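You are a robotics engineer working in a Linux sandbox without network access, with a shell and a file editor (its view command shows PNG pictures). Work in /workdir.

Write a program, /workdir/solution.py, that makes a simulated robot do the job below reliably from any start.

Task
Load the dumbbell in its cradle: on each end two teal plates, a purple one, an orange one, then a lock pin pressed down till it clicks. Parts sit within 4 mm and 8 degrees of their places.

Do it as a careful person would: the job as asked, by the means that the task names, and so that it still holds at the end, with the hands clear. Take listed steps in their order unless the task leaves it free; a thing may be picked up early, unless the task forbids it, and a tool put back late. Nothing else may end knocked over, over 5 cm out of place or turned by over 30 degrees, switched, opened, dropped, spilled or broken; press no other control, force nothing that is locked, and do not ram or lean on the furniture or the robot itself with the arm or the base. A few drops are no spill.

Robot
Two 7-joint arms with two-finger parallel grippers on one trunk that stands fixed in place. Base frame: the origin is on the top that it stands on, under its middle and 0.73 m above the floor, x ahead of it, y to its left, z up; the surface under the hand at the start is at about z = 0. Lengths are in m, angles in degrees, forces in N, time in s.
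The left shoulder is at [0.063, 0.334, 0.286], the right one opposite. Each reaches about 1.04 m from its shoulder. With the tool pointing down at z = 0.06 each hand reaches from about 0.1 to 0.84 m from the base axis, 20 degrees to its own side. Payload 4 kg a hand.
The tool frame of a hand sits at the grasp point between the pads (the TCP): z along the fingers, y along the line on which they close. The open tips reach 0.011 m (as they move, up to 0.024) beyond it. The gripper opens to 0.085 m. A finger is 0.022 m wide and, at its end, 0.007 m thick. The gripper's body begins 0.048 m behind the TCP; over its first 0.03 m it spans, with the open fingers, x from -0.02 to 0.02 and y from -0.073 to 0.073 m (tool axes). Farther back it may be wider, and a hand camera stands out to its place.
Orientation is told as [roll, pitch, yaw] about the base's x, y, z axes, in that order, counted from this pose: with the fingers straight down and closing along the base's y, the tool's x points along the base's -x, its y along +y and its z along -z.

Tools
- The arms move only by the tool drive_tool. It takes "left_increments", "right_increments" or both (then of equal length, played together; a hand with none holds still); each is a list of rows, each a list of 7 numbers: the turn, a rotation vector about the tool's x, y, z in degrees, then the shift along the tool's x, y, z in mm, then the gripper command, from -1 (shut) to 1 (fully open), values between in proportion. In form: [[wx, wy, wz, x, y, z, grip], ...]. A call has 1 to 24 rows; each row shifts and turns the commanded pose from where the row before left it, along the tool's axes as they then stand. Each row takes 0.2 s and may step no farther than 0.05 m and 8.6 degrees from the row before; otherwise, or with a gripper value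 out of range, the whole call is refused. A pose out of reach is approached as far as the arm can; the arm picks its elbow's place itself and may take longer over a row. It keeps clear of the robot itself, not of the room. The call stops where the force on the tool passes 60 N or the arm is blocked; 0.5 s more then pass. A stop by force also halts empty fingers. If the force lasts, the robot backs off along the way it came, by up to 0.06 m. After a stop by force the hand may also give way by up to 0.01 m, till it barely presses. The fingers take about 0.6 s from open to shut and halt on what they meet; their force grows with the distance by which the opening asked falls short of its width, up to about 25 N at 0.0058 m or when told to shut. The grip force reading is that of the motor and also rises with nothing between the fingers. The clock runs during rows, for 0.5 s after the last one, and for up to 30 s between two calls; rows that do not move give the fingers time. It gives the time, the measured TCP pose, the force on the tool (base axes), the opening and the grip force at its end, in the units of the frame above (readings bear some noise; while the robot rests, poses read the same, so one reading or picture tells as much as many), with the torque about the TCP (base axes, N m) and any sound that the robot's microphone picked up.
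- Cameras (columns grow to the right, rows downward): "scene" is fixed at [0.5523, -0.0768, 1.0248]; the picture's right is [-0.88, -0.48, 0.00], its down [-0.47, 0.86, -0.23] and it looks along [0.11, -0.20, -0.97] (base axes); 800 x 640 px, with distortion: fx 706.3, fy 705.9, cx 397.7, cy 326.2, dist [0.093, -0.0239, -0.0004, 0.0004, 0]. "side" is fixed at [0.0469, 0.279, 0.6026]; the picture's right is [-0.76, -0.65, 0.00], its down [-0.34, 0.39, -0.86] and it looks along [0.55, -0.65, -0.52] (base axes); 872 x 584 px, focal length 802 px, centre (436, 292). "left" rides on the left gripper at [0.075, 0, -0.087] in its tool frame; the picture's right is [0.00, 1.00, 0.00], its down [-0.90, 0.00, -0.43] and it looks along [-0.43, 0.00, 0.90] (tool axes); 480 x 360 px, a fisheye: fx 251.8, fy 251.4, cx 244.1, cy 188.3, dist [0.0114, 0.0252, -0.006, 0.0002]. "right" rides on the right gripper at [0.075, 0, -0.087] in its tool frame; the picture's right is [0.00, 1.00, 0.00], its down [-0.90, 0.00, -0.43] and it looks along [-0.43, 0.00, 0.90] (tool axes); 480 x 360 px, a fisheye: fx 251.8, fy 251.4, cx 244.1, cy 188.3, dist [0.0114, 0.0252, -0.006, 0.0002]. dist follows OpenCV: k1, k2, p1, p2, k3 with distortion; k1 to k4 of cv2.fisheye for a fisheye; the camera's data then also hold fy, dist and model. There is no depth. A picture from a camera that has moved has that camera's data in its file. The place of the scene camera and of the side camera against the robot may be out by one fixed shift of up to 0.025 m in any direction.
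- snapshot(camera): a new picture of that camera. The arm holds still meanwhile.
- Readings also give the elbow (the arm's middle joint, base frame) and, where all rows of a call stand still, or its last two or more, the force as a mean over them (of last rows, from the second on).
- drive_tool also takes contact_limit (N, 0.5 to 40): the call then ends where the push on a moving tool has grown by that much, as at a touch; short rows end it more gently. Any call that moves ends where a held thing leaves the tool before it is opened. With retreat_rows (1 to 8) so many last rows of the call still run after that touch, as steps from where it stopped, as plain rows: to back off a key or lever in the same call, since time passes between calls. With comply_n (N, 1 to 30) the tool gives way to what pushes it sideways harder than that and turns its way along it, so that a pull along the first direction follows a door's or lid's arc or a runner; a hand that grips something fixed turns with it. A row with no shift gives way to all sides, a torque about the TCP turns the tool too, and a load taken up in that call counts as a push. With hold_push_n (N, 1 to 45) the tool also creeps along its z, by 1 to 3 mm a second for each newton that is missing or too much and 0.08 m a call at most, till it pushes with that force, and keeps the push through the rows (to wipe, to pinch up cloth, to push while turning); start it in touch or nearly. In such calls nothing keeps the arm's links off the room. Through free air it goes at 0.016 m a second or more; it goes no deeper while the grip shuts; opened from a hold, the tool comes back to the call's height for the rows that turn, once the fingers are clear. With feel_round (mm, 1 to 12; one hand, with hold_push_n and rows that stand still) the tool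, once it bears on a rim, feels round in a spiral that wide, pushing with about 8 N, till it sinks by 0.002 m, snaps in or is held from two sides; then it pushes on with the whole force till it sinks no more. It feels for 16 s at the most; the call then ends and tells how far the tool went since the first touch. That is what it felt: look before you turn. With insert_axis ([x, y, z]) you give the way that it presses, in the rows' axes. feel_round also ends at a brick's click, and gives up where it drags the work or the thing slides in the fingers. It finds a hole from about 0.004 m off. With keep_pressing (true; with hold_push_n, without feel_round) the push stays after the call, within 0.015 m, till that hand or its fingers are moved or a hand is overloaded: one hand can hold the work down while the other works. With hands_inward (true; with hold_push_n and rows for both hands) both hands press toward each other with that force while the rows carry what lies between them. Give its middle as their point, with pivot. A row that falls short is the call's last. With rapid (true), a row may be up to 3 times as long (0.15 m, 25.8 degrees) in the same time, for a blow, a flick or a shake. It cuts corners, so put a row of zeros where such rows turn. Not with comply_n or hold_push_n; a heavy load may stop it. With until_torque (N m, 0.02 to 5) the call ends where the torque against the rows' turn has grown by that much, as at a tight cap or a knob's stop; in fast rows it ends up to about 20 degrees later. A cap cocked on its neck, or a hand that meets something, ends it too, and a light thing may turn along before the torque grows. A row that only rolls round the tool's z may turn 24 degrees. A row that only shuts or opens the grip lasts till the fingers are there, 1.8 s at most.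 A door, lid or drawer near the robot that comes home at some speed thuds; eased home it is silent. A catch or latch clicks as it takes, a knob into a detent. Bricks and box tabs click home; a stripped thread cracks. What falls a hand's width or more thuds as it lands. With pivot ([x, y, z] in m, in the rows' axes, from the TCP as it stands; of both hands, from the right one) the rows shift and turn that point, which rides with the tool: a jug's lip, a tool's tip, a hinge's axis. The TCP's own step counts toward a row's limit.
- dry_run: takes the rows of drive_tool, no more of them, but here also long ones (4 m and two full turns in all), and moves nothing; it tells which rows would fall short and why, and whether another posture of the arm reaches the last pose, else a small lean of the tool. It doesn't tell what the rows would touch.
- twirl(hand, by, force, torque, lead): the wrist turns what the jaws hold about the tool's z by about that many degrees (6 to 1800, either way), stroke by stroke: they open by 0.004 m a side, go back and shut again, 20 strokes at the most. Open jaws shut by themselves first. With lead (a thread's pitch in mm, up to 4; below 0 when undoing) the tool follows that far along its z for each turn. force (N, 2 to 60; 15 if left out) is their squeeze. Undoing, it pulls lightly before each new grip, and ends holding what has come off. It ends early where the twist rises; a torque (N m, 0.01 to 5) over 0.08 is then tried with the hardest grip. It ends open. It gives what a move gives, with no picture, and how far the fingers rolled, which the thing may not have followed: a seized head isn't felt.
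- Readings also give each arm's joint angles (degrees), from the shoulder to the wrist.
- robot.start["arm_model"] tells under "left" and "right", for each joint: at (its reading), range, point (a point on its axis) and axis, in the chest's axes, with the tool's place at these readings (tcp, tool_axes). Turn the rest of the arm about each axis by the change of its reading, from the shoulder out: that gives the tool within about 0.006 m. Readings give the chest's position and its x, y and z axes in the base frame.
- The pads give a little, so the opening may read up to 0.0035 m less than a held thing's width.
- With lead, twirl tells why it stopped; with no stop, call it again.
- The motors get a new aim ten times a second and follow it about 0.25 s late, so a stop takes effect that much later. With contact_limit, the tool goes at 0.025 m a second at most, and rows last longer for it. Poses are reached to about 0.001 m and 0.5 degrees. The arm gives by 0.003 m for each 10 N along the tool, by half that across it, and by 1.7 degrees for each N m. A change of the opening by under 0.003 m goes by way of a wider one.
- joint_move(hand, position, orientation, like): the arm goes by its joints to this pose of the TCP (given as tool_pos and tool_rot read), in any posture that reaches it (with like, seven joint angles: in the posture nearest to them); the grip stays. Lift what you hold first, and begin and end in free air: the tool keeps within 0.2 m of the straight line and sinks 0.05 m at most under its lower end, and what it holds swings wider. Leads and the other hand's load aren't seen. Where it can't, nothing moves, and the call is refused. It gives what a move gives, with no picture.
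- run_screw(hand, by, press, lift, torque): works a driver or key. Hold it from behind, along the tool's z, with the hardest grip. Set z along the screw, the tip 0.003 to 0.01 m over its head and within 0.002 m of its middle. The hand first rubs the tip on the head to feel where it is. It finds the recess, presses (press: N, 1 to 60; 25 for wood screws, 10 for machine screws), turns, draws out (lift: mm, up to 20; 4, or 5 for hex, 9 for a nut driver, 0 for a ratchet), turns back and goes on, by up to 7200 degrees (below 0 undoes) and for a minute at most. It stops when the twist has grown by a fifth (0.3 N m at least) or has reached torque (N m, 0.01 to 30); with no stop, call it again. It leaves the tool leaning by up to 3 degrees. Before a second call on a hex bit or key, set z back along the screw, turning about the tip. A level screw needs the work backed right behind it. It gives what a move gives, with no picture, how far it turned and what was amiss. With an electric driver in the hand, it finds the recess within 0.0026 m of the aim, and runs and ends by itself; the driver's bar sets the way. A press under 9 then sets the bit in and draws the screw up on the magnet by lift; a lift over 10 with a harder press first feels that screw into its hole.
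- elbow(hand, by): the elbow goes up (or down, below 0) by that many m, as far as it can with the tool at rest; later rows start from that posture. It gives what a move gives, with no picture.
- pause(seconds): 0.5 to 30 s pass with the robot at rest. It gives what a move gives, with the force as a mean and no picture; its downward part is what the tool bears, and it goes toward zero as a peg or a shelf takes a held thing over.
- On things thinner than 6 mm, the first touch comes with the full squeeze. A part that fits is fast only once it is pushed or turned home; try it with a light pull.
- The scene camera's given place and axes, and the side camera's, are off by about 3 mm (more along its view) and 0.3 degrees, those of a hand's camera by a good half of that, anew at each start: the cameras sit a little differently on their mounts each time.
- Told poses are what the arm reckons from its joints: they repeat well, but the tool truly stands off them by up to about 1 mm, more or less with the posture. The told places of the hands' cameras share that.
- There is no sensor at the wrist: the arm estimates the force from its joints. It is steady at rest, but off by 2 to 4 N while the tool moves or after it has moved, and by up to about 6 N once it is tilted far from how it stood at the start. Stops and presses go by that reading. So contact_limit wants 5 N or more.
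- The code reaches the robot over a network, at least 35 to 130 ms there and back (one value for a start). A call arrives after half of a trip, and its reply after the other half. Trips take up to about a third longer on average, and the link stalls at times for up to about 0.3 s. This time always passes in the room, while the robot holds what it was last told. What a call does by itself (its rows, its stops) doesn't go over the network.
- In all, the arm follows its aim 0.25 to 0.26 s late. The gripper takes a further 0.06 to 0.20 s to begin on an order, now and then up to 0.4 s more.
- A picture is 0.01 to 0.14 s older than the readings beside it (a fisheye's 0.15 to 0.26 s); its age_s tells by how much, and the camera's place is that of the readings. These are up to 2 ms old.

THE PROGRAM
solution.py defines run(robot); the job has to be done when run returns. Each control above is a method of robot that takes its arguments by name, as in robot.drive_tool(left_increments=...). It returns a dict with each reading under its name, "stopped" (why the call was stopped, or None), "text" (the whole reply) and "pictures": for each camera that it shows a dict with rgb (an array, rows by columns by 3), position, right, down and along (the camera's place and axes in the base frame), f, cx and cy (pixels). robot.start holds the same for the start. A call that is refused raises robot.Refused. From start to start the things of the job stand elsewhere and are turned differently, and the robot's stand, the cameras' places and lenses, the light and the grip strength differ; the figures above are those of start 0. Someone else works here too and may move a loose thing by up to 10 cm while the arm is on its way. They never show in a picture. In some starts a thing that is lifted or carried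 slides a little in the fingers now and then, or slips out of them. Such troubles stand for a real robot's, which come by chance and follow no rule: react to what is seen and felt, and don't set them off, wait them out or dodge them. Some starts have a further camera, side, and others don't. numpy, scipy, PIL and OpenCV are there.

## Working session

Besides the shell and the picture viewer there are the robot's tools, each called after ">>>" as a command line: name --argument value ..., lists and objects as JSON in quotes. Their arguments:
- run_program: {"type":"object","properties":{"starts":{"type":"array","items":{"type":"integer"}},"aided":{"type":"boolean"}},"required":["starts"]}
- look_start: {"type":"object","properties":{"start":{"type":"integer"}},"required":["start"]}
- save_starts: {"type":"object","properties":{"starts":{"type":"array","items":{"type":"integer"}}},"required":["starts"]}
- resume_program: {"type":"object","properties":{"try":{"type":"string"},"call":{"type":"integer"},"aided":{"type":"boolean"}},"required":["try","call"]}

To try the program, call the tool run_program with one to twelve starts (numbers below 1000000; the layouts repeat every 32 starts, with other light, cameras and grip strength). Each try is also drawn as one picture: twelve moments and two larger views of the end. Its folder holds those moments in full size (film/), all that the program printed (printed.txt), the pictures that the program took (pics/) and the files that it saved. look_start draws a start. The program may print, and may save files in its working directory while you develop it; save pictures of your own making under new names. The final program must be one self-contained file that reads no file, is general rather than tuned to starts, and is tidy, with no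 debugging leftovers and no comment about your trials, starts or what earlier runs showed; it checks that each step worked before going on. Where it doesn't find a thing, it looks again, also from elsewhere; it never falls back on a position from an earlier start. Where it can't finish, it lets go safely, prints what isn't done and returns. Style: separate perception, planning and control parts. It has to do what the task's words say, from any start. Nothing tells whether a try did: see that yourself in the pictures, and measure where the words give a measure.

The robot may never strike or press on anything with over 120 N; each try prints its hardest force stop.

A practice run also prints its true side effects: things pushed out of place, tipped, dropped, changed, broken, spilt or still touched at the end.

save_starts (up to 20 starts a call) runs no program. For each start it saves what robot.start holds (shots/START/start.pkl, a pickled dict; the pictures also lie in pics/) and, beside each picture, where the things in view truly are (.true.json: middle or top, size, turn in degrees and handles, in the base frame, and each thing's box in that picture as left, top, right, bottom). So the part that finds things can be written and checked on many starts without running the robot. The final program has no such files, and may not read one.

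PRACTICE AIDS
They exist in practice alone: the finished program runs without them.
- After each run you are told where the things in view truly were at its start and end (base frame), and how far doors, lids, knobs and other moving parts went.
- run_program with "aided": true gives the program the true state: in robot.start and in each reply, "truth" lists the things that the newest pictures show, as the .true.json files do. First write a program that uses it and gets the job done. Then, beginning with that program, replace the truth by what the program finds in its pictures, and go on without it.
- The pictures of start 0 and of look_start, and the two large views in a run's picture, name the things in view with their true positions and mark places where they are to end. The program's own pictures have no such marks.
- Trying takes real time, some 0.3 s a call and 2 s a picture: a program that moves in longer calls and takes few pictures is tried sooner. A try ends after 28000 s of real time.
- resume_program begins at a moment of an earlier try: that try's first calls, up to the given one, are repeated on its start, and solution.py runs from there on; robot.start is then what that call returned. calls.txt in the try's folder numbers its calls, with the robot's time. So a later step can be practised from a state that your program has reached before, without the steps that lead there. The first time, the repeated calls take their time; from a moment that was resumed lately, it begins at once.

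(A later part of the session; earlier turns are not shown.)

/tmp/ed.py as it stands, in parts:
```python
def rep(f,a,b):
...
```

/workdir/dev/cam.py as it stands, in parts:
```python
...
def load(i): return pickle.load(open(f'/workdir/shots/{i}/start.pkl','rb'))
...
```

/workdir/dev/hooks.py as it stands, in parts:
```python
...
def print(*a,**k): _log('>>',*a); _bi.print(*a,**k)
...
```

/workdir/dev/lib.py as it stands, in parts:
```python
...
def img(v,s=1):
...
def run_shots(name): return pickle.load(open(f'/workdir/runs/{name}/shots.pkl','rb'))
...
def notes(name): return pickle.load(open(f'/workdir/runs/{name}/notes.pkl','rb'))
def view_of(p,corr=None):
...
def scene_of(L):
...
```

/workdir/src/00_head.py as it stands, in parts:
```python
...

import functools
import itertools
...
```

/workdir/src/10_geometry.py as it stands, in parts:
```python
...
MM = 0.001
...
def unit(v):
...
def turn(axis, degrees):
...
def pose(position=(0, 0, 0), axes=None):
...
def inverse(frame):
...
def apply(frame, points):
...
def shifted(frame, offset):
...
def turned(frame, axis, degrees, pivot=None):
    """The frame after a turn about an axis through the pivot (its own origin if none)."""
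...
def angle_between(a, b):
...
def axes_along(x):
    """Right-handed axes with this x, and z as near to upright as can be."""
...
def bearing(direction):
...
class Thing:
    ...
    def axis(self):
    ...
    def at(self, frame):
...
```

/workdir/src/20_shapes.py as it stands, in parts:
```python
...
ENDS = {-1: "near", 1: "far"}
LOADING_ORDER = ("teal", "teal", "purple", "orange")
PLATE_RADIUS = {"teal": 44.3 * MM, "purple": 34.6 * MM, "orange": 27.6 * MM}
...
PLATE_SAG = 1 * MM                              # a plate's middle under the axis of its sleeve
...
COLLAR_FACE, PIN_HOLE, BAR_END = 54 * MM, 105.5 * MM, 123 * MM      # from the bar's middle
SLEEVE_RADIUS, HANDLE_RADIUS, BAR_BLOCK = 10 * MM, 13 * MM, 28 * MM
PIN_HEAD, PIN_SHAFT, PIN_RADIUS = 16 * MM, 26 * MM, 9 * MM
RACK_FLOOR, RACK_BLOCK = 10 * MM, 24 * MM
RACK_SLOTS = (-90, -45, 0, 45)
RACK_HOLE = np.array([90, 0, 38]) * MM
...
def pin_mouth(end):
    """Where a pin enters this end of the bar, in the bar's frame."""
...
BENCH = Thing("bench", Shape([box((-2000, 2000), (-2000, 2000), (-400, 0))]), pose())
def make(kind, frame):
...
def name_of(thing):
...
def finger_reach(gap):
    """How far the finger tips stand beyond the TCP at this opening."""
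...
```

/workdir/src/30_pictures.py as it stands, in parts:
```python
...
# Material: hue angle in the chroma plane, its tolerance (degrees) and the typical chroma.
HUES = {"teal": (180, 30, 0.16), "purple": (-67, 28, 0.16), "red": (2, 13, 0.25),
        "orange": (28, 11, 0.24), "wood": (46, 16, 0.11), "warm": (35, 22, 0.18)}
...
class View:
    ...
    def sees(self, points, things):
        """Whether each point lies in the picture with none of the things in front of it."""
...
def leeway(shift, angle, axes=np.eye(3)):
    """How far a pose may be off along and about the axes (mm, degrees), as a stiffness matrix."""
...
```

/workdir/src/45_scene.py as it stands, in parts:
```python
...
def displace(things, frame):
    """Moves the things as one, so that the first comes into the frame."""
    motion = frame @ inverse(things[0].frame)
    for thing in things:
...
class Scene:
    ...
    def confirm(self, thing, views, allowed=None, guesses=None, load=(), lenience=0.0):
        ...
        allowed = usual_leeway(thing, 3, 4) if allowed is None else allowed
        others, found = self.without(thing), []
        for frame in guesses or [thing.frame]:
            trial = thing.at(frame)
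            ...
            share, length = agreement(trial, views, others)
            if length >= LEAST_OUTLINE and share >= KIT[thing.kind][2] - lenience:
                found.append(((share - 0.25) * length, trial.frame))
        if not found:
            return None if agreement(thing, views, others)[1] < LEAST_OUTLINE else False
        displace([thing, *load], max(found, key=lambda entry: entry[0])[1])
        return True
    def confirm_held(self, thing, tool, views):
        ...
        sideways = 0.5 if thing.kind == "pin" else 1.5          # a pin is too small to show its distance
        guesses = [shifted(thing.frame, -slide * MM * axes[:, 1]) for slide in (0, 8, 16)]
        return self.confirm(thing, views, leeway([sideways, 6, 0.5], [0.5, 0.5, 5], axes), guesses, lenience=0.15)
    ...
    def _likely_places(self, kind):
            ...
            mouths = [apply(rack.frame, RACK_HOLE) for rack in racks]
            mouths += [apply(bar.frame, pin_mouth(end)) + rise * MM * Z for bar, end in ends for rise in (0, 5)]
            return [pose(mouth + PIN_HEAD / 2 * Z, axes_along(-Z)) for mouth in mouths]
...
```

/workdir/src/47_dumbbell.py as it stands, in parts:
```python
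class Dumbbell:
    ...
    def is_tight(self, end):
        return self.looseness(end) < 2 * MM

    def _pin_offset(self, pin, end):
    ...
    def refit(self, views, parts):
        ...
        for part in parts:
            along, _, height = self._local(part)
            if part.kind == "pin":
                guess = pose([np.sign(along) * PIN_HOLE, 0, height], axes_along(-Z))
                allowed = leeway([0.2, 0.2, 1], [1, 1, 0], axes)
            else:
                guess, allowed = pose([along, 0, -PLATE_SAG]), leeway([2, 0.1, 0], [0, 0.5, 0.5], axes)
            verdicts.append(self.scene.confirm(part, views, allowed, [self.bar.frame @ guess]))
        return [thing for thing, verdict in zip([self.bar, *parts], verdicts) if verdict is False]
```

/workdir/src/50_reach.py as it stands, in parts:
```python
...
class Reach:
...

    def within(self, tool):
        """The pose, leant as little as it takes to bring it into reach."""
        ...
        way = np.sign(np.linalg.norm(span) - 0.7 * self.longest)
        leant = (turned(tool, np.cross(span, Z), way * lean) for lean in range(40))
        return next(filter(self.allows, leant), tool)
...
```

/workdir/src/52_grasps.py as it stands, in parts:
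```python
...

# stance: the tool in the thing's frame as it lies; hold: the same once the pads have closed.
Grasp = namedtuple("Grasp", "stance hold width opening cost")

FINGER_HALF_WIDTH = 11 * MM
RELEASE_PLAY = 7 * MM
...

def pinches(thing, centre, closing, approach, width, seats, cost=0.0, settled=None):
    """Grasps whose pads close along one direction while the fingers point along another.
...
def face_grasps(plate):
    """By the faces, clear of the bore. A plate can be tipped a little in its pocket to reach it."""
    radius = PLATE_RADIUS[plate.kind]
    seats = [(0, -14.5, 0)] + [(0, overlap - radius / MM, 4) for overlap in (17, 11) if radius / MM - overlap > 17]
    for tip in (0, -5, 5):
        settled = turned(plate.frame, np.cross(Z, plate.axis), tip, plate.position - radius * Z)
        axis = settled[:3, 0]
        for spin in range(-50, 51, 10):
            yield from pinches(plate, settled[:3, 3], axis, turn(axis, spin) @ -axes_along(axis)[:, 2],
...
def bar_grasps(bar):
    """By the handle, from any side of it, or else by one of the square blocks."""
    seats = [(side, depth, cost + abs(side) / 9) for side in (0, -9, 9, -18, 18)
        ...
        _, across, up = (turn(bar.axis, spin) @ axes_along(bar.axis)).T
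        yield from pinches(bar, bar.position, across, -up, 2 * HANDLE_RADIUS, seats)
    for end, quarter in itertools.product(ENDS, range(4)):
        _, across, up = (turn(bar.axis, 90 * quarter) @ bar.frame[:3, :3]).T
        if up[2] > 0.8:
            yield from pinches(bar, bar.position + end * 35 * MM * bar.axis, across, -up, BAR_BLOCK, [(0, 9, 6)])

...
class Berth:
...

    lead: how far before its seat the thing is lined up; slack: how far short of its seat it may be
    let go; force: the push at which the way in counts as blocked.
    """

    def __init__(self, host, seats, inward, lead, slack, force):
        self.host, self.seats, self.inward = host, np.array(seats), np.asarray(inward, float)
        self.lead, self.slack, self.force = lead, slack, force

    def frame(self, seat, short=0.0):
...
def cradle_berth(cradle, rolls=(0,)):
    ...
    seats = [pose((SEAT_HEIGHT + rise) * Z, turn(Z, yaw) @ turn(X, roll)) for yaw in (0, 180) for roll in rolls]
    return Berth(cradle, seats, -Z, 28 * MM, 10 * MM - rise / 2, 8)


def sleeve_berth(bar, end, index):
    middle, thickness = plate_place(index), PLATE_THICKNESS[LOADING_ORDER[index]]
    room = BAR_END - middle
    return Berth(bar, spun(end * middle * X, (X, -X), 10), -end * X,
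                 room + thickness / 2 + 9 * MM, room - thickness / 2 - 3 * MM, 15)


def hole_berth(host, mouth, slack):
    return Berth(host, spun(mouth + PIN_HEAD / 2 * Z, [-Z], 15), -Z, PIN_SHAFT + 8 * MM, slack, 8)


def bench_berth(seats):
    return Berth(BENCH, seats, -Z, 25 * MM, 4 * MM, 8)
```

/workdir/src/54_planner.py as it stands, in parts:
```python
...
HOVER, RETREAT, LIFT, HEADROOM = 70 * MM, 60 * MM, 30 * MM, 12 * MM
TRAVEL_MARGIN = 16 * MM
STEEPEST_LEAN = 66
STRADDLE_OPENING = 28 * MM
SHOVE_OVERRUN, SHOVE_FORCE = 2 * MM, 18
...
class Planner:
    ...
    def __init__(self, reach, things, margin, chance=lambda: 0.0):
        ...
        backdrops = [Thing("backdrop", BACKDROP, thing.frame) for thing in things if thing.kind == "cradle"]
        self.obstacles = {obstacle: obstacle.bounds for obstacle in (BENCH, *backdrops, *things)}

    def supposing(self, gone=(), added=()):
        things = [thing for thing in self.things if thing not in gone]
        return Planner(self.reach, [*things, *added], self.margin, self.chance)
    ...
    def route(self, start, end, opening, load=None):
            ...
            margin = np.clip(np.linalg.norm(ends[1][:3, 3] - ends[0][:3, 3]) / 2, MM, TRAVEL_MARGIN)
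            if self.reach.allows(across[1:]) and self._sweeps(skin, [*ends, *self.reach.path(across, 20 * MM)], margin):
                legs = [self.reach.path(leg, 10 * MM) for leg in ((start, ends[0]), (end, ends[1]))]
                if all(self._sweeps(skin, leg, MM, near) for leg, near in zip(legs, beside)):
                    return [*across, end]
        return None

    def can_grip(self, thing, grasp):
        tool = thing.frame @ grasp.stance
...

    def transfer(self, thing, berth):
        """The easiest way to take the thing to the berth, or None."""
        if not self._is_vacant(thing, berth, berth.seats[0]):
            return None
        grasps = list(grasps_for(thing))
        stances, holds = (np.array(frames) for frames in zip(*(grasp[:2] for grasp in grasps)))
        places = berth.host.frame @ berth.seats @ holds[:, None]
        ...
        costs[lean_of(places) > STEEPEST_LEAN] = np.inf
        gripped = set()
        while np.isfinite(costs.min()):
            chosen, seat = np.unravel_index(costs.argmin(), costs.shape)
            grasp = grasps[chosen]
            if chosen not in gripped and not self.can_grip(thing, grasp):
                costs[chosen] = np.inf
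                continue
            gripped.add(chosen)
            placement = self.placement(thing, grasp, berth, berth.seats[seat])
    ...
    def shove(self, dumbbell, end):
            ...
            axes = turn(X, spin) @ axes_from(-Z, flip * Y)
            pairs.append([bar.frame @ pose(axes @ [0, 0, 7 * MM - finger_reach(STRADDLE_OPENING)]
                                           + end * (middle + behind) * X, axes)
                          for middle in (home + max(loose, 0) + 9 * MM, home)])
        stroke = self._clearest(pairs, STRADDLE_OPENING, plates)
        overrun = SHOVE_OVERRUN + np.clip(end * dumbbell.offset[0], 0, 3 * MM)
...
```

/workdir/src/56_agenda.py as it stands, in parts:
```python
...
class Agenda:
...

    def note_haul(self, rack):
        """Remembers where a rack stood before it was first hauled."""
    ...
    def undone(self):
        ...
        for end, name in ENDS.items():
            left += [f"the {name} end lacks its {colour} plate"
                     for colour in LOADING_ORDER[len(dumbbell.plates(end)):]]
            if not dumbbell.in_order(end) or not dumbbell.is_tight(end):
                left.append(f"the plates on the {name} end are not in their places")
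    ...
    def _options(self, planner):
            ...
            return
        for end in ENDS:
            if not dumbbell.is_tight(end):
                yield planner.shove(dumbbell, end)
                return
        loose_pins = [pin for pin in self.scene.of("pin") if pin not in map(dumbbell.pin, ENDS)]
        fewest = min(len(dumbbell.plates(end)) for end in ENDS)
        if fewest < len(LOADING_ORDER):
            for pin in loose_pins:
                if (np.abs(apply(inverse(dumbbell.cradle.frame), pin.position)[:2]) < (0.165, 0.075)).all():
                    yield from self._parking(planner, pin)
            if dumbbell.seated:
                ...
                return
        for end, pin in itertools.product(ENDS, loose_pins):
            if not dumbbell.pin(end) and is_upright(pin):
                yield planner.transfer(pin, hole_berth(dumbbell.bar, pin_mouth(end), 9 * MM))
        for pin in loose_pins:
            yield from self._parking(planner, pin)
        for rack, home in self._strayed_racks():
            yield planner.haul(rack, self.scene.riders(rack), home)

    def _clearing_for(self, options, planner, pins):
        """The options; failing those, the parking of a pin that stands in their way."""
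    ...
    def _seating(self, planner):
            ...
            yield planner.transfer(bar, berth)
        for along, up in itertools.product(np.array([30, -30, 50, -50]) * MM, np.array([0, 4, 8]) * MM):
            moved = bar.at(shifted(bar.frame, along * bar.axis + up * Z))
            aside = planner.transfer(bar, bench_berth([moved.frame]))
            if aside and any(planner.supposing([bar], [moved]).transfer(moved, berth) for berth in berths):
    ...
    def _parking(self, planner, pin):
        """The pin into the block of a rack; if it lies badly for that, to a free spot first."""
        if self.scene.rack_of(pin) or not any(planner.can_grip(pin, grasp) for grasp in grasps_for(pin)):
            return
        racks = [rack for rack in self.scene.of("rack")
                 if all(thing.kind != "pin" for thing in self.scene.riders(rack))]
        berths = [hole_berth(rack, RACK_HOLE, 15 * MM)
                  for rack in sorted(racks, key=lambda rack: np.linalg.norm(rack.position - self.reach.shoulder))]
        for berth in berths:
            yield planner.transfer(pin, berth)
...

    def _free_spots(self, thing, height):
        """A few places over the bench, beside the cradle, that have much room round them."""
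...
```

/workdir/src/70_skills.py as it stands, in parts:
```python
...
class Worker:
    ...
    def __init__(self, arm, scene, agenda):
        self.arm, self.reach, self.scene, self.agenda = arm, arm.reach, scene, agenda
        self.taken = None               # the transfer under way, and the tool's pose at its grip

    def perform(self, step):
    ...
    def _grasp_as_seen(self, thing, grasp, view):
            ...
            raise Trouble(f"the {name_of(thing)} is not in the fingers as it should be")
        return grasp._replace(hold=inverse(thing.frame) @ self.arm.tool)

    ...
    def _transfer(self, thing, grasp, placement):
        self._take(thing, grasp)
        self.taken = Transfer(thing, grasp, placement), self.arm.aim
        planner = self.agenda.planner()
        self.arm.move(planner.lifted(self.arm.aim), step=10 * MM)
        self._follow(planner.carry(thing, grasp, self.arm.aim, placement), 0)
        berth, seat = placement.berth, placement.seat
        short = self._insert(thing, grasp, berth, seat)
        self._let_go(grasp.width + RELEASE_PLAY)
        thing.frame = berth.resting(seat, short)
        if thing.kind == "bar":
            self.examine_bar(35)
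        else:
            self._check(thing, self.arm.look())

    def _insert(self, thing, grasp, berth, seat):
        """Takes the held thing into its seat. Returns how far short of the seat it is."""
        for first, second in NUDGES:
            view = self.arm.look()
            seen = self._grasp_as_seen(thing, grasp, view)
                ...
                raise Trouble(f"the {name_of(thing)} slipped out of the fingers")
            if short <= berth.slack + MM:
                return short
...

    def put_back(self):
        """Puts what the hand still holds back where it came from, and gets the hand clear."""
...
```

```bash
cd /workdir && cat dev/ed.py && cat > /tmp/e.py <<'E'
exec(open('/workdir/dev/ed.py').read())
rep('30_pictures.py','"teal": (180, 30, 0.16), "purple": (-67, 28, 0.16)','"teal": (180, 34, 0.11), "purple": (-67, 30, 0.12)')
rep('45_scene.py','motion = frame @ inverse(things[0].frame)','motion = frame @ np.linalg.inv(things[0].frame)')
rep('45_scene.py','''        others, found = self.without(thing), []
''','''        others, found, least = self.without(thing), [], KIT[thing.kind][2] - lenience
''')
rep('45_scene.py','share >= KIT[thing.kind][2] - lenience:','share >= least:')
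rep('45_scene.py','''            return None if agreement(thing, views, others)[1] < LEAST_OUTLINE else False
''','''            share, length = agreement(thing, views, others)
            return None if length < LEAST_OUTLINE else bool(share >= least)
''')
rep('45_scene.py','for slide in (0, 8, 16)]','for slide in (0, 8, 16, 24)]')
rep('45_scene.py','''rise * MM * Z for bar, end in ends for rise in (0, 5)]''','''rise * Z for bar, end in ends for rise in PIN_RISES]''')
rep('20_shapes.py','''RACK_FLOOR, RACK_BLOCK''','''PIN_RISES = (0, 5 * MM, 17 * MM)                # a pin that is home, on its catch, on the rim of a loose plate
RACK_FLOOR, RACK_BLOCK''')
rep('47_dumbbell.py','''        return self.looseness(end) < 2 * MM
''','''        holds_pin_up = self.pin(end) and self.pin_rise(end) > 12 * MM
        return self.looseness(end) < (0.8 if holds_pin_up else 2) * MM
''')
rep('47_dumbbell.py','''            along, _, height = self._local(part)
            if part.kind == "pin":
                guess = pose([np.sign(along) * PIN_HOLE, 0, height], axes_along(-Z))
                allowed = leeway([0.2, 0.2, 1], [1, 1, 0], axes)
            else:
                guess, allowed = pose([along, 0, -PLATE_SAG]), leeway([2, 0.1, 0], [0, 0.5, 0.5], axes)
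            verdicts.append(self.scene.confirm(part, views, allowed, [self.bar.frame @ guess]))
''','''            along = self._local(part)[0]
            if part.kind == "pin":
                guesses = [pose(pin_mouth(np.sign(along)) + (PIN_HEAD / 2 + rise) * Z, axes_along(-Z))
                           for rise in PIN_RISES]
                allowed = leeway([0.2, 0.2, 1], [1, 1, 0], axes)
            else:
                guesses, allowed = [pose([along, 0, -PLATE_SAG])], leeway([2, 0.1, 0], [0, 0.5, 0.5], axes)
            verdicts.append(self.scene.confirm(part, views, allowed, [self.bar.frame @ guess for guess in guesses]))
''')
# grasps
rep('52_grasps.py','''    """By the faces, clear of the bore. A plate can be tipped a little in its pocket to reach it."""
    radius = PLATE_RADIUS[plate.kind]
''','''    """By the faces, clear of the bore.

    The pads straighten a plate that leans a little, which frees it in its pocket, or tip it to reach it.
    """
    radius, lean = PLATE_RADIUS[plate.kind], 90 - angle_between(plate.axis, Z)
    straightening = lean if abs(lean) < 14 else 0
''')
rep('52_grasps.py','np.cross(Z, plate.axis), tip, plate.position - radius * Z)','np.cross(Z, plate.axis), straightening + tip, plate.position - radius * Z)')
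rep('52_grasps.py','''    lead: how far before its seat the thing is lined up; slack: how far short of its seat it may be
    let go; force: the push at which the way in counts as blocked.
    """

    def __init__(self, host, seats, inward, lead, slack, force):
        self.host, self.seats, self.inward = host, np.array(seats), np.asarray(inward, float)
        self.lead, self.slack, self.force = lead, slack, force
''','''    lead: how far before its seat the thing is lined up; slack: how far short of its seat the hand may
    plan to let go; grace: how much shorter still will do if the way in is blocked, at a push of `force`.
    """

    def __init__(self, host, seats, inward, lead, slack, grace=MM, force=8):
        self.host, self.seats, self.inward = host, np.array(seats), np.asarray(inward, float)
        self.lead, self.slack, self.grace, self.force = lead, slack, grace, force
''')
rep('52_grasps.py','28 * MM, 10 * MM - rise / 2, 8)','28 * MM, 10 * MM - rise / 2)')
rep('52_grasps.py','''def sleeve_berth(bar, end, index):
''','''def sleeve_berth(bar, end, index):
    """A plate's place. Its bore has the play to go on a little askew, which lets the hand reach farther."""
''')
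rep('52_grasps.py','''    return Berth(bar, spun(end * middle * X, (X, -X), 10), -end * X,
                 room + thickness / 2 + 9 * MM, room - thickness / 2 - 3 * MM, 15)


def hole_berth(host, mouth, slack):
    return Berth(host, spun(mouth + PIN_HEAD / 2 * Z, [-Z], 15), -Z, PIN_SHAFT + 8 * MM, slack, 8)


def bench_berth(seats):
    return Berth(BENCH, seats, -Z, 25 * MM, 4 * MM, 8)''','''    directions = [side * turn(Y, tilt) @ X for tilt in ((0, -3.5) if end > 0 else (0,)) for side in (1, -1)]
    return Berth(bar, spun(end * middle * X, directions, 10), -end * X,
                 room + thickness / 2 + 9 * MM, room - thickness / 2 - 3 * MM, force=15)


def hole_berth(bar, end):
    """Short of the catch: a push on that would rock the bar and shake the plates loose."""
    rise = 10 * MM
    return Berth(bar, spun(pin_mouth(end) + (PIN_HEAD / 2 + rise) * Z, [-Z], 15), -Z,
                 PIN_SHAFT - rise + 8 * MM, 3 * MM, grace=8 * MM)


def block_berth(rack):
    return Berth(rack, spun(RACK_HOLE + PIN_HEAD / 2 * Z, [-Z], 15), -Z, PIN_SHAFT + 8 * MM, 15 * MM)


def bench_berth(seats):
    return Berth(BENCH, seats, -Z, 25 * MM, 4 * MM)''')
# planner
rep('54_planner.py','''TRAVEL_MARGIN = 16 * MM
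''','''TRAVEL_MARGIN = 16 * MM
SLIDE_ROOM = 20 * MM                # under a carried thing, which may slide down in the fingers
''')
rep('54_planner.py','''            if self.reach.allows(across[1:]) and self._sweeps(skin, [*ends, *self.reach.path(across, 20 * MM)], margin):
                legs = [self.reach.path(leg, 10 * MM) for leg in ((start, ends[0]), (end, ends[1]))]
                if all(self._sweeps(skin, leg, MM, near) for leg, near in zip(legs, beside)):
                    return [*across, end]
''','''            tools = [*ends, *self.reach.path(across, 20 * MM)]
            legs = [self.reach.path(leg, 10 * MM) for leg in ((start, ends[0]), (end, ends[1]))]
            if (self.reach.allows(across[1:]) and self._sweeps(skin, tools, margin)
                    and (load is None or self._sweeps(load.skin, pose(-SLIDE_ROOM * Z) @ tools, margin / 2))
                    and all(self._sweeps(skin, leg, MM, near) for leg, near in zip(legs, beside))):
                return [*across, end]
''')
rep('54_planner.py','''    def transfer(self, thing, berth):
        """The easiest way to take the thing to the berth, or None."""
        if not self._is_vacant(thing, berth, berth.seats[0]):
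            return None
        grasps = list(grasps_for(thing))
''','''    def transfer(self, thing, berth, held=None):
        """The easiest way to take the thing to the berth, or None. It may be held in some grasp already."""
        if not self._is_vacant(thing, berth, berth.seats[0]):
            return None
        grasps = [held._replace(stance=held.hold)] if held else list(grasps_for(thing))
''')
rep('54_planner.py','        gripped = set()\n','        gripped = {0} if held else set()\n')
rep('54_planner.py','''            pairs.append([bar.frame @ pose(axes @ [0, 0, 7 * MM - finger_reach(STRADDLE_OPENING)]
                                           + end * (middle + behind) * X, axes)
                          for middle in (home + max(loose, 0) + 9 * MM, home)])
''','''            astride = pose(axes @ [0, 0, 7 * MM - finger_reach(STRADDLE_OPENING)], axes)
            start, stop = (bar.frame @ shifted(astride, end * (middle + behind) * X)
                           for middle in (home + max(loose, 0) + 9 * MM, home))
            pairs.append((self.reach.within(start, 4), stop))
''')
rep('50_reach.py','''    def within(self, tool):''','''    def within(self, tool, most=40):''')
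rep('50_reach.py','for lean in range(40))','for lean in range(most + 1))')
# agenda
rep('56_agenda.py','''        for end in ENDS:
            if dumbbell.pin(end) and not dumbbell.is_locked(end):
                yield planner.press(dumbbell, end)
                return
        for end, pin in itertools.product(ENDS, loose_pins):
            if not dumbbell.pin(end) and is_upright(pin):
                yield planner.transfer(pin, hole_berth(dumbbell.bar, pin_mouth(end), 9 * MM))
        for pin in loose_pins:
            yield from self._parking(planner, pin)
''','''        for end, pin in itertools.product(ENDS, loose_pins):
            if not dumbbell.pin(end) and is_upright(pin):
                yield planner.transfer(pin, hole_berth(dumbbell.bar, end))
        for pin in loose_pins:
            yield from self._parking(planner, pin)
        for end in ENDS:
            if dumbbell.pin(end) and not dumbbell.is_locked(end):
                yield planner.press(dumbbell, end)
''')
rep('56_agenda.py','''        racks = [rack for rack in self.scene.of("rack")
                 if all(thing.kind != "pin" for thing in self.scene.riders(rack))]
        berths = [hole_berth(rack, RACK_HOLE, 15 * MM)
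                  for rack in sorted(racks, key=lambda rack: np.linalg.norm(rack.position - self.reach.shoulder))]
''','''        berths = self._free_blocks(pin)
''')
rep('56_agenda.py','''    def _free_spots(self, thing, height):''','''    def _free_blocks(self, pin):
        """The berths for the pin in the racks that carry no other pin, the nearest first."""
        racks = [rack for rack in self.scene.of("rack")
                 if all(thing.kind != "pin" or thing is pin for thing in self.scene.riders(rack))]
        racks.sort(key=lambda rack: np.linalg.norm(rack.position - self.reach.shoulder))
        return [block_berth(rack) for rack in racks]

    def _free_spots(self, thing, height):''')
rep('56_agenda.py','''    def note_haul(self, rack):''','''    def way_back(self, thing, grasp, origin):
        """Where to put a held thing that cannot go on: a pin into a rack's block, else where it came from."""
        berths = [*(self._free_blocks(thing) if thing.kind == "pin" else ()), bench_berth([origin])]
        plans = (self.planner(margin).transfer(thing, berth, grasp) for berth in berths for margin in MARGINS)
        return next(filter(None, plans), None)

    def note_haul(self, rack):''')
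rep('56_agenda.py','''            left += [f"the {name} end lacks its {colour} plate"
                     for colour in LOADING_ORDER[len(dumbbell.plates(end)):]]
''','''            if lacking := LOADING_ORDER[len(dumbbell.plates(end)):]:
                left.append(f"the {name} end lacks plates ({', '.join(lacking)})")
''')
# skills
rep('70_skills.py','''        self.taken = None               # the transfer under way, and the tool's pose at its grip
''','''        self.taken = None               # the thing in the fingers, its grasp and the frame that it came from
''')
rep('70_skills.py','''        self._take(thing, grasp)
        self.taken = Transfer(thing, grasp, placement), self.arm.aim
        planner = self.agenda.planner()
        self.arm.move(planner.lifted(self.arm.aim), step=10 * MM)
        self._follow(planner.carry(thing, grasp, self.arm.aim, placement), 0)
        berth, seat = placement.berth, placement.seat
''','''        self._take(thing, grasp)
        rack, grip = self.scene.rack_of(thing), self.arm.aim
        self.taken = thing, grasp, grip @ inverse(grasp.hold)
        self.arm.move(self.agenda.planner().lifted(grip), step=10 * MM, rest=STILL_ROWS)
        view = self.arm.look()
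        self._grasp_as_seen(thing, grasp, view)
        if rack and self.scene.confirm(rack, [view], load=[r for r in self.scene.riders(rack) if r is not thing]) is False:
            self.arm.feel(grip, force=TOUCH_FORCE)
            self._let_go(grasp.opening)
            raise Trouble(f"the rack came along with the {name_of(thing)}")
        self._deliver(thing, grasp, placement)

    def _deliver(self, thing, grasp, placement):
        """Carries the held thing to its berth and lets it go there."""
        as_seen = grasp._replace(hold=inverse(thing.frame) @ self.arm.tool)
        self._follow(self.agenda.planner().carry(thing, as_seen, self.arm.aim, placement), 0)
        berth, seat = placement.berth, placement.seat
''')
rep('70_skills.py','if short <= berth.slack + MM:','if short <= berth.slack + berth.grace:')
s=open('/workdir/src/70_skills.py').read();i=s.index('    def put_back(self):')
s=s[:i]+'''    def _still_holds(self):
        return self.taken and self.arm.gap > self.taken[1].width / 2

    def put_back(self):
        """Takes what the hand still holds back to a safe place, and gets the hand clear."""
        if not self._still_holds():
            return self._let_go(self.arm.gap + RELEASE_PLAY)
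        thing, grasp, origin = self.taken
        thing.frame = self.arm.tool @ inverse(grasp.hold)
        way_back = self.agenda.way_back(thing, grasp, origin)
        if way_back is None:
            raise Trouble(f"there is no way back for the {name_of(thing)}")
        return self._deliver(*way_back)

    def put_down(self):
        """Lowers what the hand holds onto whatever lies under it, and lets go."""
        if self._still_holds():
            self.arm.feel(shifted(self.arm.aim, -self.arm.aim[2, 3] * Z), force=TOUCH_FORCE)
        self._let_go(self.arm.gap + RELEASE_PLAY)
'''
open('/workdir/src/70_skills.py','w').write(s)
E
python3 /tmp/e.py && python3 dev/build.py --dev && export OMP_NUM_THREADS=1 OPENBLAS_NUM_THREADS=1 && timeout 560 python3 dev/t_plan.py 8 17 19 20 21 24 25 26 27 28 29 30 31 | cut -c1-420
```

```text
def rep(f,a,b):
    p='/workdir/src/'+f;s=open(p).read()
    assert s.count(a)==1,(f,a,s.count(a))
    open(p,'w').write(s.replace(a,b))
2319 lines
8 1 t4 ok pin>rack bar>cradle t0 . t0 . t0 . HAUL[-46.  20.] t2 . p0 . p0 . o0 . o2 . pin>bar pin>bar(y240 l15 s544|y195 l15 s629 sh1 c0.0) . . HAUL[ 46. -20.]
17 1 t4 ok pin>rack pin>bench bar>cradle(y265 l0 s496|y179 l0 s496 sh0 c2.0) t0 . t0 . t2 . HAUL[-38. -12.] t1 . p1 . p0 . o3 . o1 . pin>bar pin>rack(y135 l40 s526|y266 l50 s523 sh12 c0.0) pin>bar . . HAUL[38. 12.]
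19 1 t2 ok pin>rack pin>rack(y258 l30 s579|y279 l60 s667 sh10 c4.8) bar>cradle t0 . t0 . t1 . t2 . p0 . p0 . o2 . o1 . pin>bar pin>bar . .
20 1 t2 ok pin>rack(y137 l33 s331|y274 l60 s478 sh10 c4.8) bar>cradle t1 . t0 . t3 . t1 . p2 . p0 . o4 . o0 . pin>bar pin>bar . .
21 1 t2 ok pin>rack bar>cradle t0 . t0 . t2 . HAUL[-20.   1.] t1 . p1 . p0 . o3 . o1 . pin>bar pin>bar . . HAUL[20. -1.]
24 1 t3 ok pin>rack bar>cradle t1 . t0 . t3 . HAUL[-40.  -3.] t1 . p2 . p0 . o3 . o1 . pin>bar pin>bar . . HAUL[40.  3.]
26 1 t2 ok bar>cradle t1 . t1 . t2 . t0 . p1 . p0 . o2 . o0 . pin>bar pin>bar . .
27 1 t2 ok pin>rack bar>cradle t1 . t0 . t3 . t0 . p1 . p0 . o4 . o0 . pin>bar pin>bar . .
28 1 t4 ok bar>cradle(y179 l0 s545|y180 l0 s537 sh0 c2.0) t0 . t0 . t3 . HAUL[-70.   2.] t1 . p0 . p0 . o3 . o0 . pin>bar pin>bar . . HAUL[70. -2.]
29 1 t2 ok pin>rack bar>cradle t1 . t0 . t2 . t2 . p2 . p0 . o3 . o1 . pin>bar(y255 l15 s358|y180 l15 s475 sh0 c0.0) pin>bar . .
30 1 t3 ok pin>bench(y182 l0 s562|y180 l0 s686 sh0 c2.0) bar>cradle t0 . t0 . t2 . HAUL[-30.   3.] t2 . p1 . p0 . o3 . o2 . pin>bar pin>rack(y90 l40 s694|y275 l50 s514 sh12 c0.0) pin>bar . . HAUL[30. -3.]
31 1 t4 ok bar>cradle t0 . t0 . t1 . HAUL[-40.  -1.] t1 . p0 . p0 . o2 . o0 . pin>bar pin>rack(y306 l40 s563|y286 l50 s660 sh12 c3.5) . HAUL[40.  1.] pin>bar(y241 l15 s561|y210 l15 s667 sh2 c0.5) M0.0 .
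25 1 t26 ok pin>bench(y120 l15 s447|y180 l15 s361 sh0 c0.0) bar>cradle t0 . t0 . t2 . pin>rack(y270 l0 s589|y264 l0 s403 sh6 c0.0) [20s] HAUL[-50.   0.] t1 . p1 . p0 . o3 . o1 . pin>bar pin>bench(y180 l0 s292|y225 l15 s338 sh2 c3.8) pin>rack(y49 l33 s405|y264 l60 s581 sh14 c4.5) pin>bar . . HAUL[50. -0.]
```

```bash
cd /workdir && export OMP_NUM_THREADS=1 OPENBLAS_NUM_THREADS=1 && cat > /tmp/t18.py <<'E'
exec(open('/workdir/dev/lib.py').read())
import collections,time
R=pickle.load(open('/workdir/v/truth_scenes.pkl','rb'))
s=18;sc=Scene();sc.things=[make(k,f) for k,f in R[s][0]];print(R[s][1])
for t in sc.of('bar','cradle','rest','pin'): print(t.kind,(t.position*1e3).round(),t.axis.round(2))
reach=Reach(load(s),'right');ag=Agenda(reach,sc);bar=sc.one('bar')
for m in MARGINS:
    P=ag.planner(m);C=collections.Counter();ok=[]
    for g in grasps_for(bar):
        tool=bar.frame@g.stance
        why=[o.kind for o in P._touched(apply(tool,hand_skin(round(g.opening/MM))),m)]
        C[tuple(why)]+=1
        if P.can_grip(bar,g): ok.append(g)
    print(m,C.most_common(5),len(ok),[(round(g.cost,1),round(lean_of(bar.frame@g.stance))) for g in ok[:10]])
E
python3 /tmp/t18.py; python3 - <<'E'
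import json,glob
for f in glob.glob('/workdir/shots/18/pics/*scene*.true.json')+glob.glob('/workdir/shots/18/*scene*.true.json'):
    T=json.load(open(f)); 
    for t in (T if isinstance(T,list) else T.get('things',[])):
        if 'bar' in t['name'] or 'leaf' in t['name']: print(t)
E
```

```text
[4]
cradle [ 541. -418.    0.] [1. 0. 0.]
bar [ 531. -395.   29.] [ 0.12 -0.99  0.  ]
pin [ 458. -272.   34.] [-0. -0. -1.]
pin [ 710. -361.   34.] [-0. -0. -1.]
rest [ 540. -305.    0.] [-1.  0.  0.]
0.0025 [(('cradle',), 1406), (('bench', 'cradle'), 556), (('bench', 'backdrop', 'cradle'), 164), (('backdrop', 'cradle'), 38), ((), 4)] 4 [(6.0, 0), (7.0, 0), (6.0, 0), (7.0, 0)]
0.0012 [(('cradle',), 1580), (('bench', 'cradle'), 400), (('bench', 'backdrop', 'cradle'), 120), (('backdrop', 'cradle'), 64), ((), 4)] 4 [(6.0, 0), (7.0, 0), (6.0, 0), (7.0, 0)]
0.0 [(('cradle',), 1685), (('bench', 'cradle'), 307), (('bench', 'backdrop', 'cradle'), 93), (('backdrop', 'cradle'), 79), ((), 4)] 4 [(6.0, 0), (7.0, 0), (6.0, 0), (7.0, 0)]
{'name': 'dumbbell bar', 'centre': [0.531, -0.395, 0.029], 'size': [0.246, 0.04, 0.04], 'yaw': -83.0, 'tilt': 4, 'foot_top_z': [0.0, 0.057], 'box': [414, 275, 568, 360]}
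{'name': 'dumbbell leaflet', 'centre': [0.432, -0.688, 0.133], 'size': [0.42, 0.193, 0.265], 'yaw': 180.0, 'tilt': 0, 'foot_top_z': [0.0, 0.265], 'box': [581, 86, 814, 477]}
{'name': 'bar rest', 'centre': [0.54, -0.305, 0.019], 'size': [0.11, 0.06, 0.037], 'yaw': 180.0, 'tilt': 0, 'foot_top_z': [0.0, 0.037], 'box': [400, 294, 463, 375]}
```

```bash
cd /workdir && export OMP_NUM_THREADS=1 OPENBLAS_NUM_THREADS=1 && cat > /tmp/e.py <<'E'
exec(open('/workdir/dev/ed.py').read())
rep('52_grasps.py','''        yield from pinches(bar, bar.position, across, -up, 2 * HANDLE_RADIUS, seats)
''','''        yield from pinches(bar, bar.position, across, -up, 2 * HANDLE_RADIUS, seats)
        for end in ENDS if abs(spin) <= 15 else ():
            yield from pinches(bar, bar.position + end * 18 * MM * bar.axis, across,
                               -unit(up + 0.4 * end * bar.axis), 2 * HANDLE_RADIUS, [(0, 11, 4), (0, 7.5, 5)])
''')
rep('52_grasps.py','"""By the handle, from any side of it, or else by one of the square blocks."""','"""By the handle, from any side of it or leaning over one end; or else by one of the square blocks."""')
rep('56_agenda.py','''        for along, up in itertools.product(np.array([30, -30, 50, -50]) * MM, np.array([0, 4, 8]) * MM):
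            moved = bar.at(shifted(bar.frame, along * bar.axis + up * Z))
''','''        level = turn(np.cross(Z, bar.axis), 90 - angle_between(bar.axis, Z)) @ bar.frame[:3, :3]
        for spot, yaw in itertools.product(self._free_spots(bar, COLLAR_RADIUS), range(0, 360, 45)):
            moved = bar.at(pose(spot, turn(Z, yaw - bearing(bar.axis)) @ level))
''')
rep('20_shapes.py','SLEEVE_RADIUS, HANDLE_RADIUS, BAR_BLOCK = 10 * MM, 13 * MM, 28 * MM','SLEEVE_RADIUS, HANDLE_RADIUS, COLLAR_RADIUS, BAR_BLOCK = 10 * MM, 13 * MM, 20 * MM, 28 * MM')
E
python3 /tmp/e.py; cat > /tmp/t18.py <<'E'
exec(open('/workdir/dev/lib.py').read())
import collections,time
R=pickle.load(open('/workdir/v/truth_scenes.pkl','rb'))
for dx,dy in ((0,0),(0,-10),(-2,-23),(5,-23),(10,-23),(0,10)):
    s=18;sc=Scene();sc.things=[make(k,f) for k,f in R[s][0]]
    reach=Reach(load(s),'right');ag=Agenda(reach,sc);bar=sc.one('bar');bar.frame=shifted(turned(bar.frame,np.cross(Z,bar.axis),-4),np.array([dx,dy,0])*MM)
    t0=time.time();st=ag.next_step()
    print(dx,dy,'%.0fs'%(time.time()-t0),st and (st.thing.kind,st.grasp.cost,round(lean_of(bar.frame@st.grasp.stance)),st.placement.berth.host.kind,(st.placement.berth.frame(st.placement.seat)[:3,[3,0]].T).round(2).tolist(),st.placement.short),flush=True)
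E
timeout 550 python3 /tmp/t18.py
```

```text
0 0 5s ('bar', 6.0, 4, 'bench', [[0.34, -0.4, 0.02], [-0.71, 0.71, 0.0]], np.float64(0.0))
0 -10 67s ('bar', 6.0, 4, 'bench', [[0.34, -0.4, 0.02], [-0.71, 0.71, 0.0]], np.float64(0.0))
-2 -23 168s None
5 -23 164s None
10 -23 48s ('bar', 2.5, 4, 'cradle', [[0.54, -0.42, 0.06], [-1.0, -0.0, 0.0]], np.float64(0.0))
0 10 0s ('bar', 2.5, 6, 'cradle', [[0.54, -0.42, 0.06], [-1.0, -0.0, 0.0]], np.float64(0.0))
```

```bash
cd /workdir && export OMP_NUM_THREADS=1 OPENBLAS_NUM_THREADS=1 && grep -n "_replace\|grasp\[:2\]\|grasps_for" src/*.py && cat > /tmp/e.py <<'E'
exec(open('/workdir/dev/ed.py').read())
rep('52_grasps.py','''        for end in ENDS if abs(spin) <= 15 else ():
            yield from pinches(bar, bar.position + end * 18 * MM * bar.axis, across,
                               -unit(up + 0.4 * end * bar.axis), 2 * HANDLE_RADIUS, [(0, 11, 4), (0, 7.5, 5)])
''','')
rep('52_grasps.py','"""By the handle, from any side of it or leaning over one end; or else by one of the square blocks."""','"""By the handle, from any side of it, or else by one of the square blocks."""')
rep('52_grasps.py','''    for end, quarter in itertools.product(ENDS, range(4)):
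''','''    for along, quarter in itertools.product((-35, 35, -38, 38), range(4)):
''')
rep('52_grasps.py','bar.position + end * 35 * MM * bar.axis, across, -up, BAR_BLOCK, [(0, 9, 6)])','bar.position + along * MM * bar.axis, across, -up, BAR_BLOCK, [(0, 9, 6)])')
rep('52_grasps.py','''# stance: the tool in the thing's frame as it lies; hold: the same once the pads have closed.
Grasp = namedtuple("Grasp", "stance hold width opening cost")

''','')
rep('52_grasps.py','''def pinches(thing, centre''','''@dataclasses.dataclass(eq=False)
class Grasp:
    stance: np.ndarray                  # the tool in the thing's frame as it lies
    hold: np.ndarray                    # the same once the pads have closed
    width: float
    opening: float
    cost: float

    def holding(self, thing, tool):
        """The grasp for the thing as it now sits in the tool."""
        hold = inverse(thing.frame) @ tool
        return dataclasses.replace(self, stance=hold, hold=hold)


def pinches(thing, centre''')
rep('00_head.py','import functools','import dataclasses\nimport functools')
rep('54_planner.py','''        self.obstacles = {obstacle: obstacle.bounds for obstacle in (BENCH, *backdrops, *things)}
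''','''        self.obstacles = {obstacle: obstacle.bounds for obstacle in (BENCH, *backdrops, *things)}
        self.grasps = functools.lru_cache(None)(lambda thing: list(grasps_for(thing)))
        self.can_grip = functools.lru_cache(None)(self._can_grip)
''')
rep('54_planner.py','    def can_grip(self, thing, grasp):','    def _can_grip(self, thing, grasp):')
rep('54_planner.py','''        grasps = [held._replace(stance=held.hold)] if held else list(grasps_for(thing))
        stances, holds = (np.array(frames) for frames in zip(*(grasp[:2] for grasp in grasps)))
''','''        grasps = [held] if held else self.grasps(thing)
        stances, holds = np.array([(grasp.stance, grasp.hold) for grasp in grasps]).swapaxes(0, 1)
''')
rep('54_planner.py','''        gripped = {0} if held else set()
        while np.isfinite(costs.min()):
            chosen, seat = np.unravel_index(costs.argmin(), costs.shape)
            grasp = grasps[chosen]
            if chosen not in gripped and not self.can_grip(thing, grasp):
                costs[chosen] = np.inf
                continue
            gripped.add(chosen)
''','''        while np.isfinite(costs.min()):
            chosen, seat = np.unravel_index(costs.argmin(), costs.shape)
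            grasp = grasps[chosen]
            if not (held or self.can_grip(thing, grasp)):
                costs[chosen] = np.inf
                continue
''')
rep('56_agenda.py','for grasp in grasps_for(pin))','for grasp in planner.grasps(pin))')
rep('70_skills.py','        return grasp._replace(hold=inverse(thing.frame) @ self.arm.tool)','        return grasp.holding(thing, self.arm.tool)')
rep('70_skills.py','''        as_seen = grasp._replace(hold=inverse(thing.frame) @ self.arm.tool)
        self._follow(self.agenda.planner().carry(thing, as_seen, self.arm.aim, placement), 0)
''','''        self._follow(self.agenda.planner().carry(thing, grasp.holding(thing, self.arm.tool), self.arm.aim, placement), 0)
''')
rep('70_skills.py','way_back = self.agenda.way_back(thing, grasp, origin)','way_back = self.agenda.way_back(thing, grasp.holding(thing, self.arm.tool), origin)')
E
python3 /tmp/e.py; timeout 500 python3 /tmp/t18.py
```

```text
src/52_grasps.py:117:def grasps_for(thing):
src/54_planner.py:109:        grasps = [held._replace(stance=held.hold)] if held else list(grasps_for(thing))
src/54_planner.py:110:        stances, holds = (np.array(frames) for frames in zip(*(grasp[:2] for grasp in grasps)))
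src/54_planner.py:143:        for grasp in sorted(grasps_for(rack), key=lambda g: g.cost + self.reach.effort(rack.frame @ g.stance)):
src/56_agenda.py:145:        if self.scene.rack_of(pin) or not any(planner.can_grip(pin, grasp) for grasp in grasps_for(pin)):
src/70_skills.py:96:        return grasp._replace(hold=inverse(thing.frame) @ self.arm.tool)
src/70_skills.py:115:        as_seen = grasp._replace(hold=inverse(thing.frame) @ self.arm.tool)
0 0 3s ('bar', 6.0, 4, 'bench', [[0.34, -0.4, 0.02], [-0.71, 0.71, 0.0]], np.float64(0.0))
0 -10 13s ('bar', 6.0, 4, 'bench', [[0.34, -0.4, 0.02], [-0.71, 0.71, 0.0]], np.float64(0.0))
-2 -23 26s None
5 -23 17s ('bar', 7.0, 4, 'bench', [[0.34, -0.42, 0.02], [0.71, 0.71, 0.0]], np.float64(0.0))
10 -23 7s ('bar', 2.5, 4, 'cradle', [[0.54, -0.42, 0.06], [-1.0, -0.0, 0.0]], np.float64(0.0))
0 10 0s ('bar', 2.5, 6, 'cradle', [[0.54, -0.42, 0.06], [-1.0, -0.0, 0.0]], np.float64(0.0))
```

```bash
cd /workdir && export OMP_NUM_THREADS=1 OPENBLAS_NUM_THREADS=1 && cat > /tmp/cov.py <<'E'
exec(open('/workdir/dev/lib.py').read())
S=run_shots('014_start17');N=[n for n in notes('014_start17') if n[0]=='survey'];n=N[1]
sc=scene_of(n[2]);c=sc.one('cradle');V=[view_of(p,n[3]) for p in S[n[1]-n[4]:n[1]]]
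xs=np.arange(-.45,.41,.05)
print('     '+' '.join('%3d'%round(x*100) for x in xs))
for y in np.arange(.4,-.31,-.05):
    P=c.position+np.array([[x,y,.01] for x in xs]);k=sum(v.sees(P,[*v.blockers,*sc.of('cradle','bar','teal')]).astype(int) for v in V)
    print('%4d '%round(y*100)+' '.join('%3d'%i for i in k))
ims=[img(v) for v in V];cv2.imwrite('/workdir/v/a.png',np.vstack([np.hstack(ims[:3]),np.hstack(ims[3:])]))
E
python3 /tmp/cov.py
```

```text
     -45 -40 -35 -30 -25 -20 -15 -10  -5   0   5  10  15  20  25  30  35  40
  40   0   0   1   1   0   1   1   2   3   2   2   3   2   2   4   1   1   1
  35   0   0   1   1   1   2   2   3   3   2   3   4   3   4   4   2   1   2
  30   0   0   0   1   3   3   3   4   4   3   4   6   6   4   4   2   3   2
  25   1   2   2   3   3   4   4   6   5   5   6   6   6   6   4   0   2   2
  20   1   1   2   3   3   3   4   5   6   5   6   6   6   6   5   0   1   2
  15   1   1   2   3   3   3   3   4   5   6   6   6   6   6   5   4   4   3
  10   1   3   3   2   4   4   4   5   5   4   5   5   5   4   4   3   4   3
   5   2   2   3   4   4   3   3   3   0   0   0   4   5   5   4   3   2   2
   0   2   2   3   3   3   3   0   2   0   0   0   3   3   5   5   3   2   2
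  -5   2   2   2   3   2   3   3   1   0   0   0   2   3   5   5   4   3   1
 -10   2   2   2   2   2   3   3   4   4   4   3   3   3   4   3   2   2   1
 -15   1   2   2   2   2   3   2   2   3   2   3   2   2   2   2   1   1   0
 -20   1   0   2   2   2   1   1   1   1   1   2   2   2   1   1   1   0   0
 -25   1   0   1   2   2   1   0   1   0   1   2   2   1   1   0   0   0   0
 -30   0   0   1   1   0   0   0   1   0   0   1   1   1   0   0   0   0   0
```

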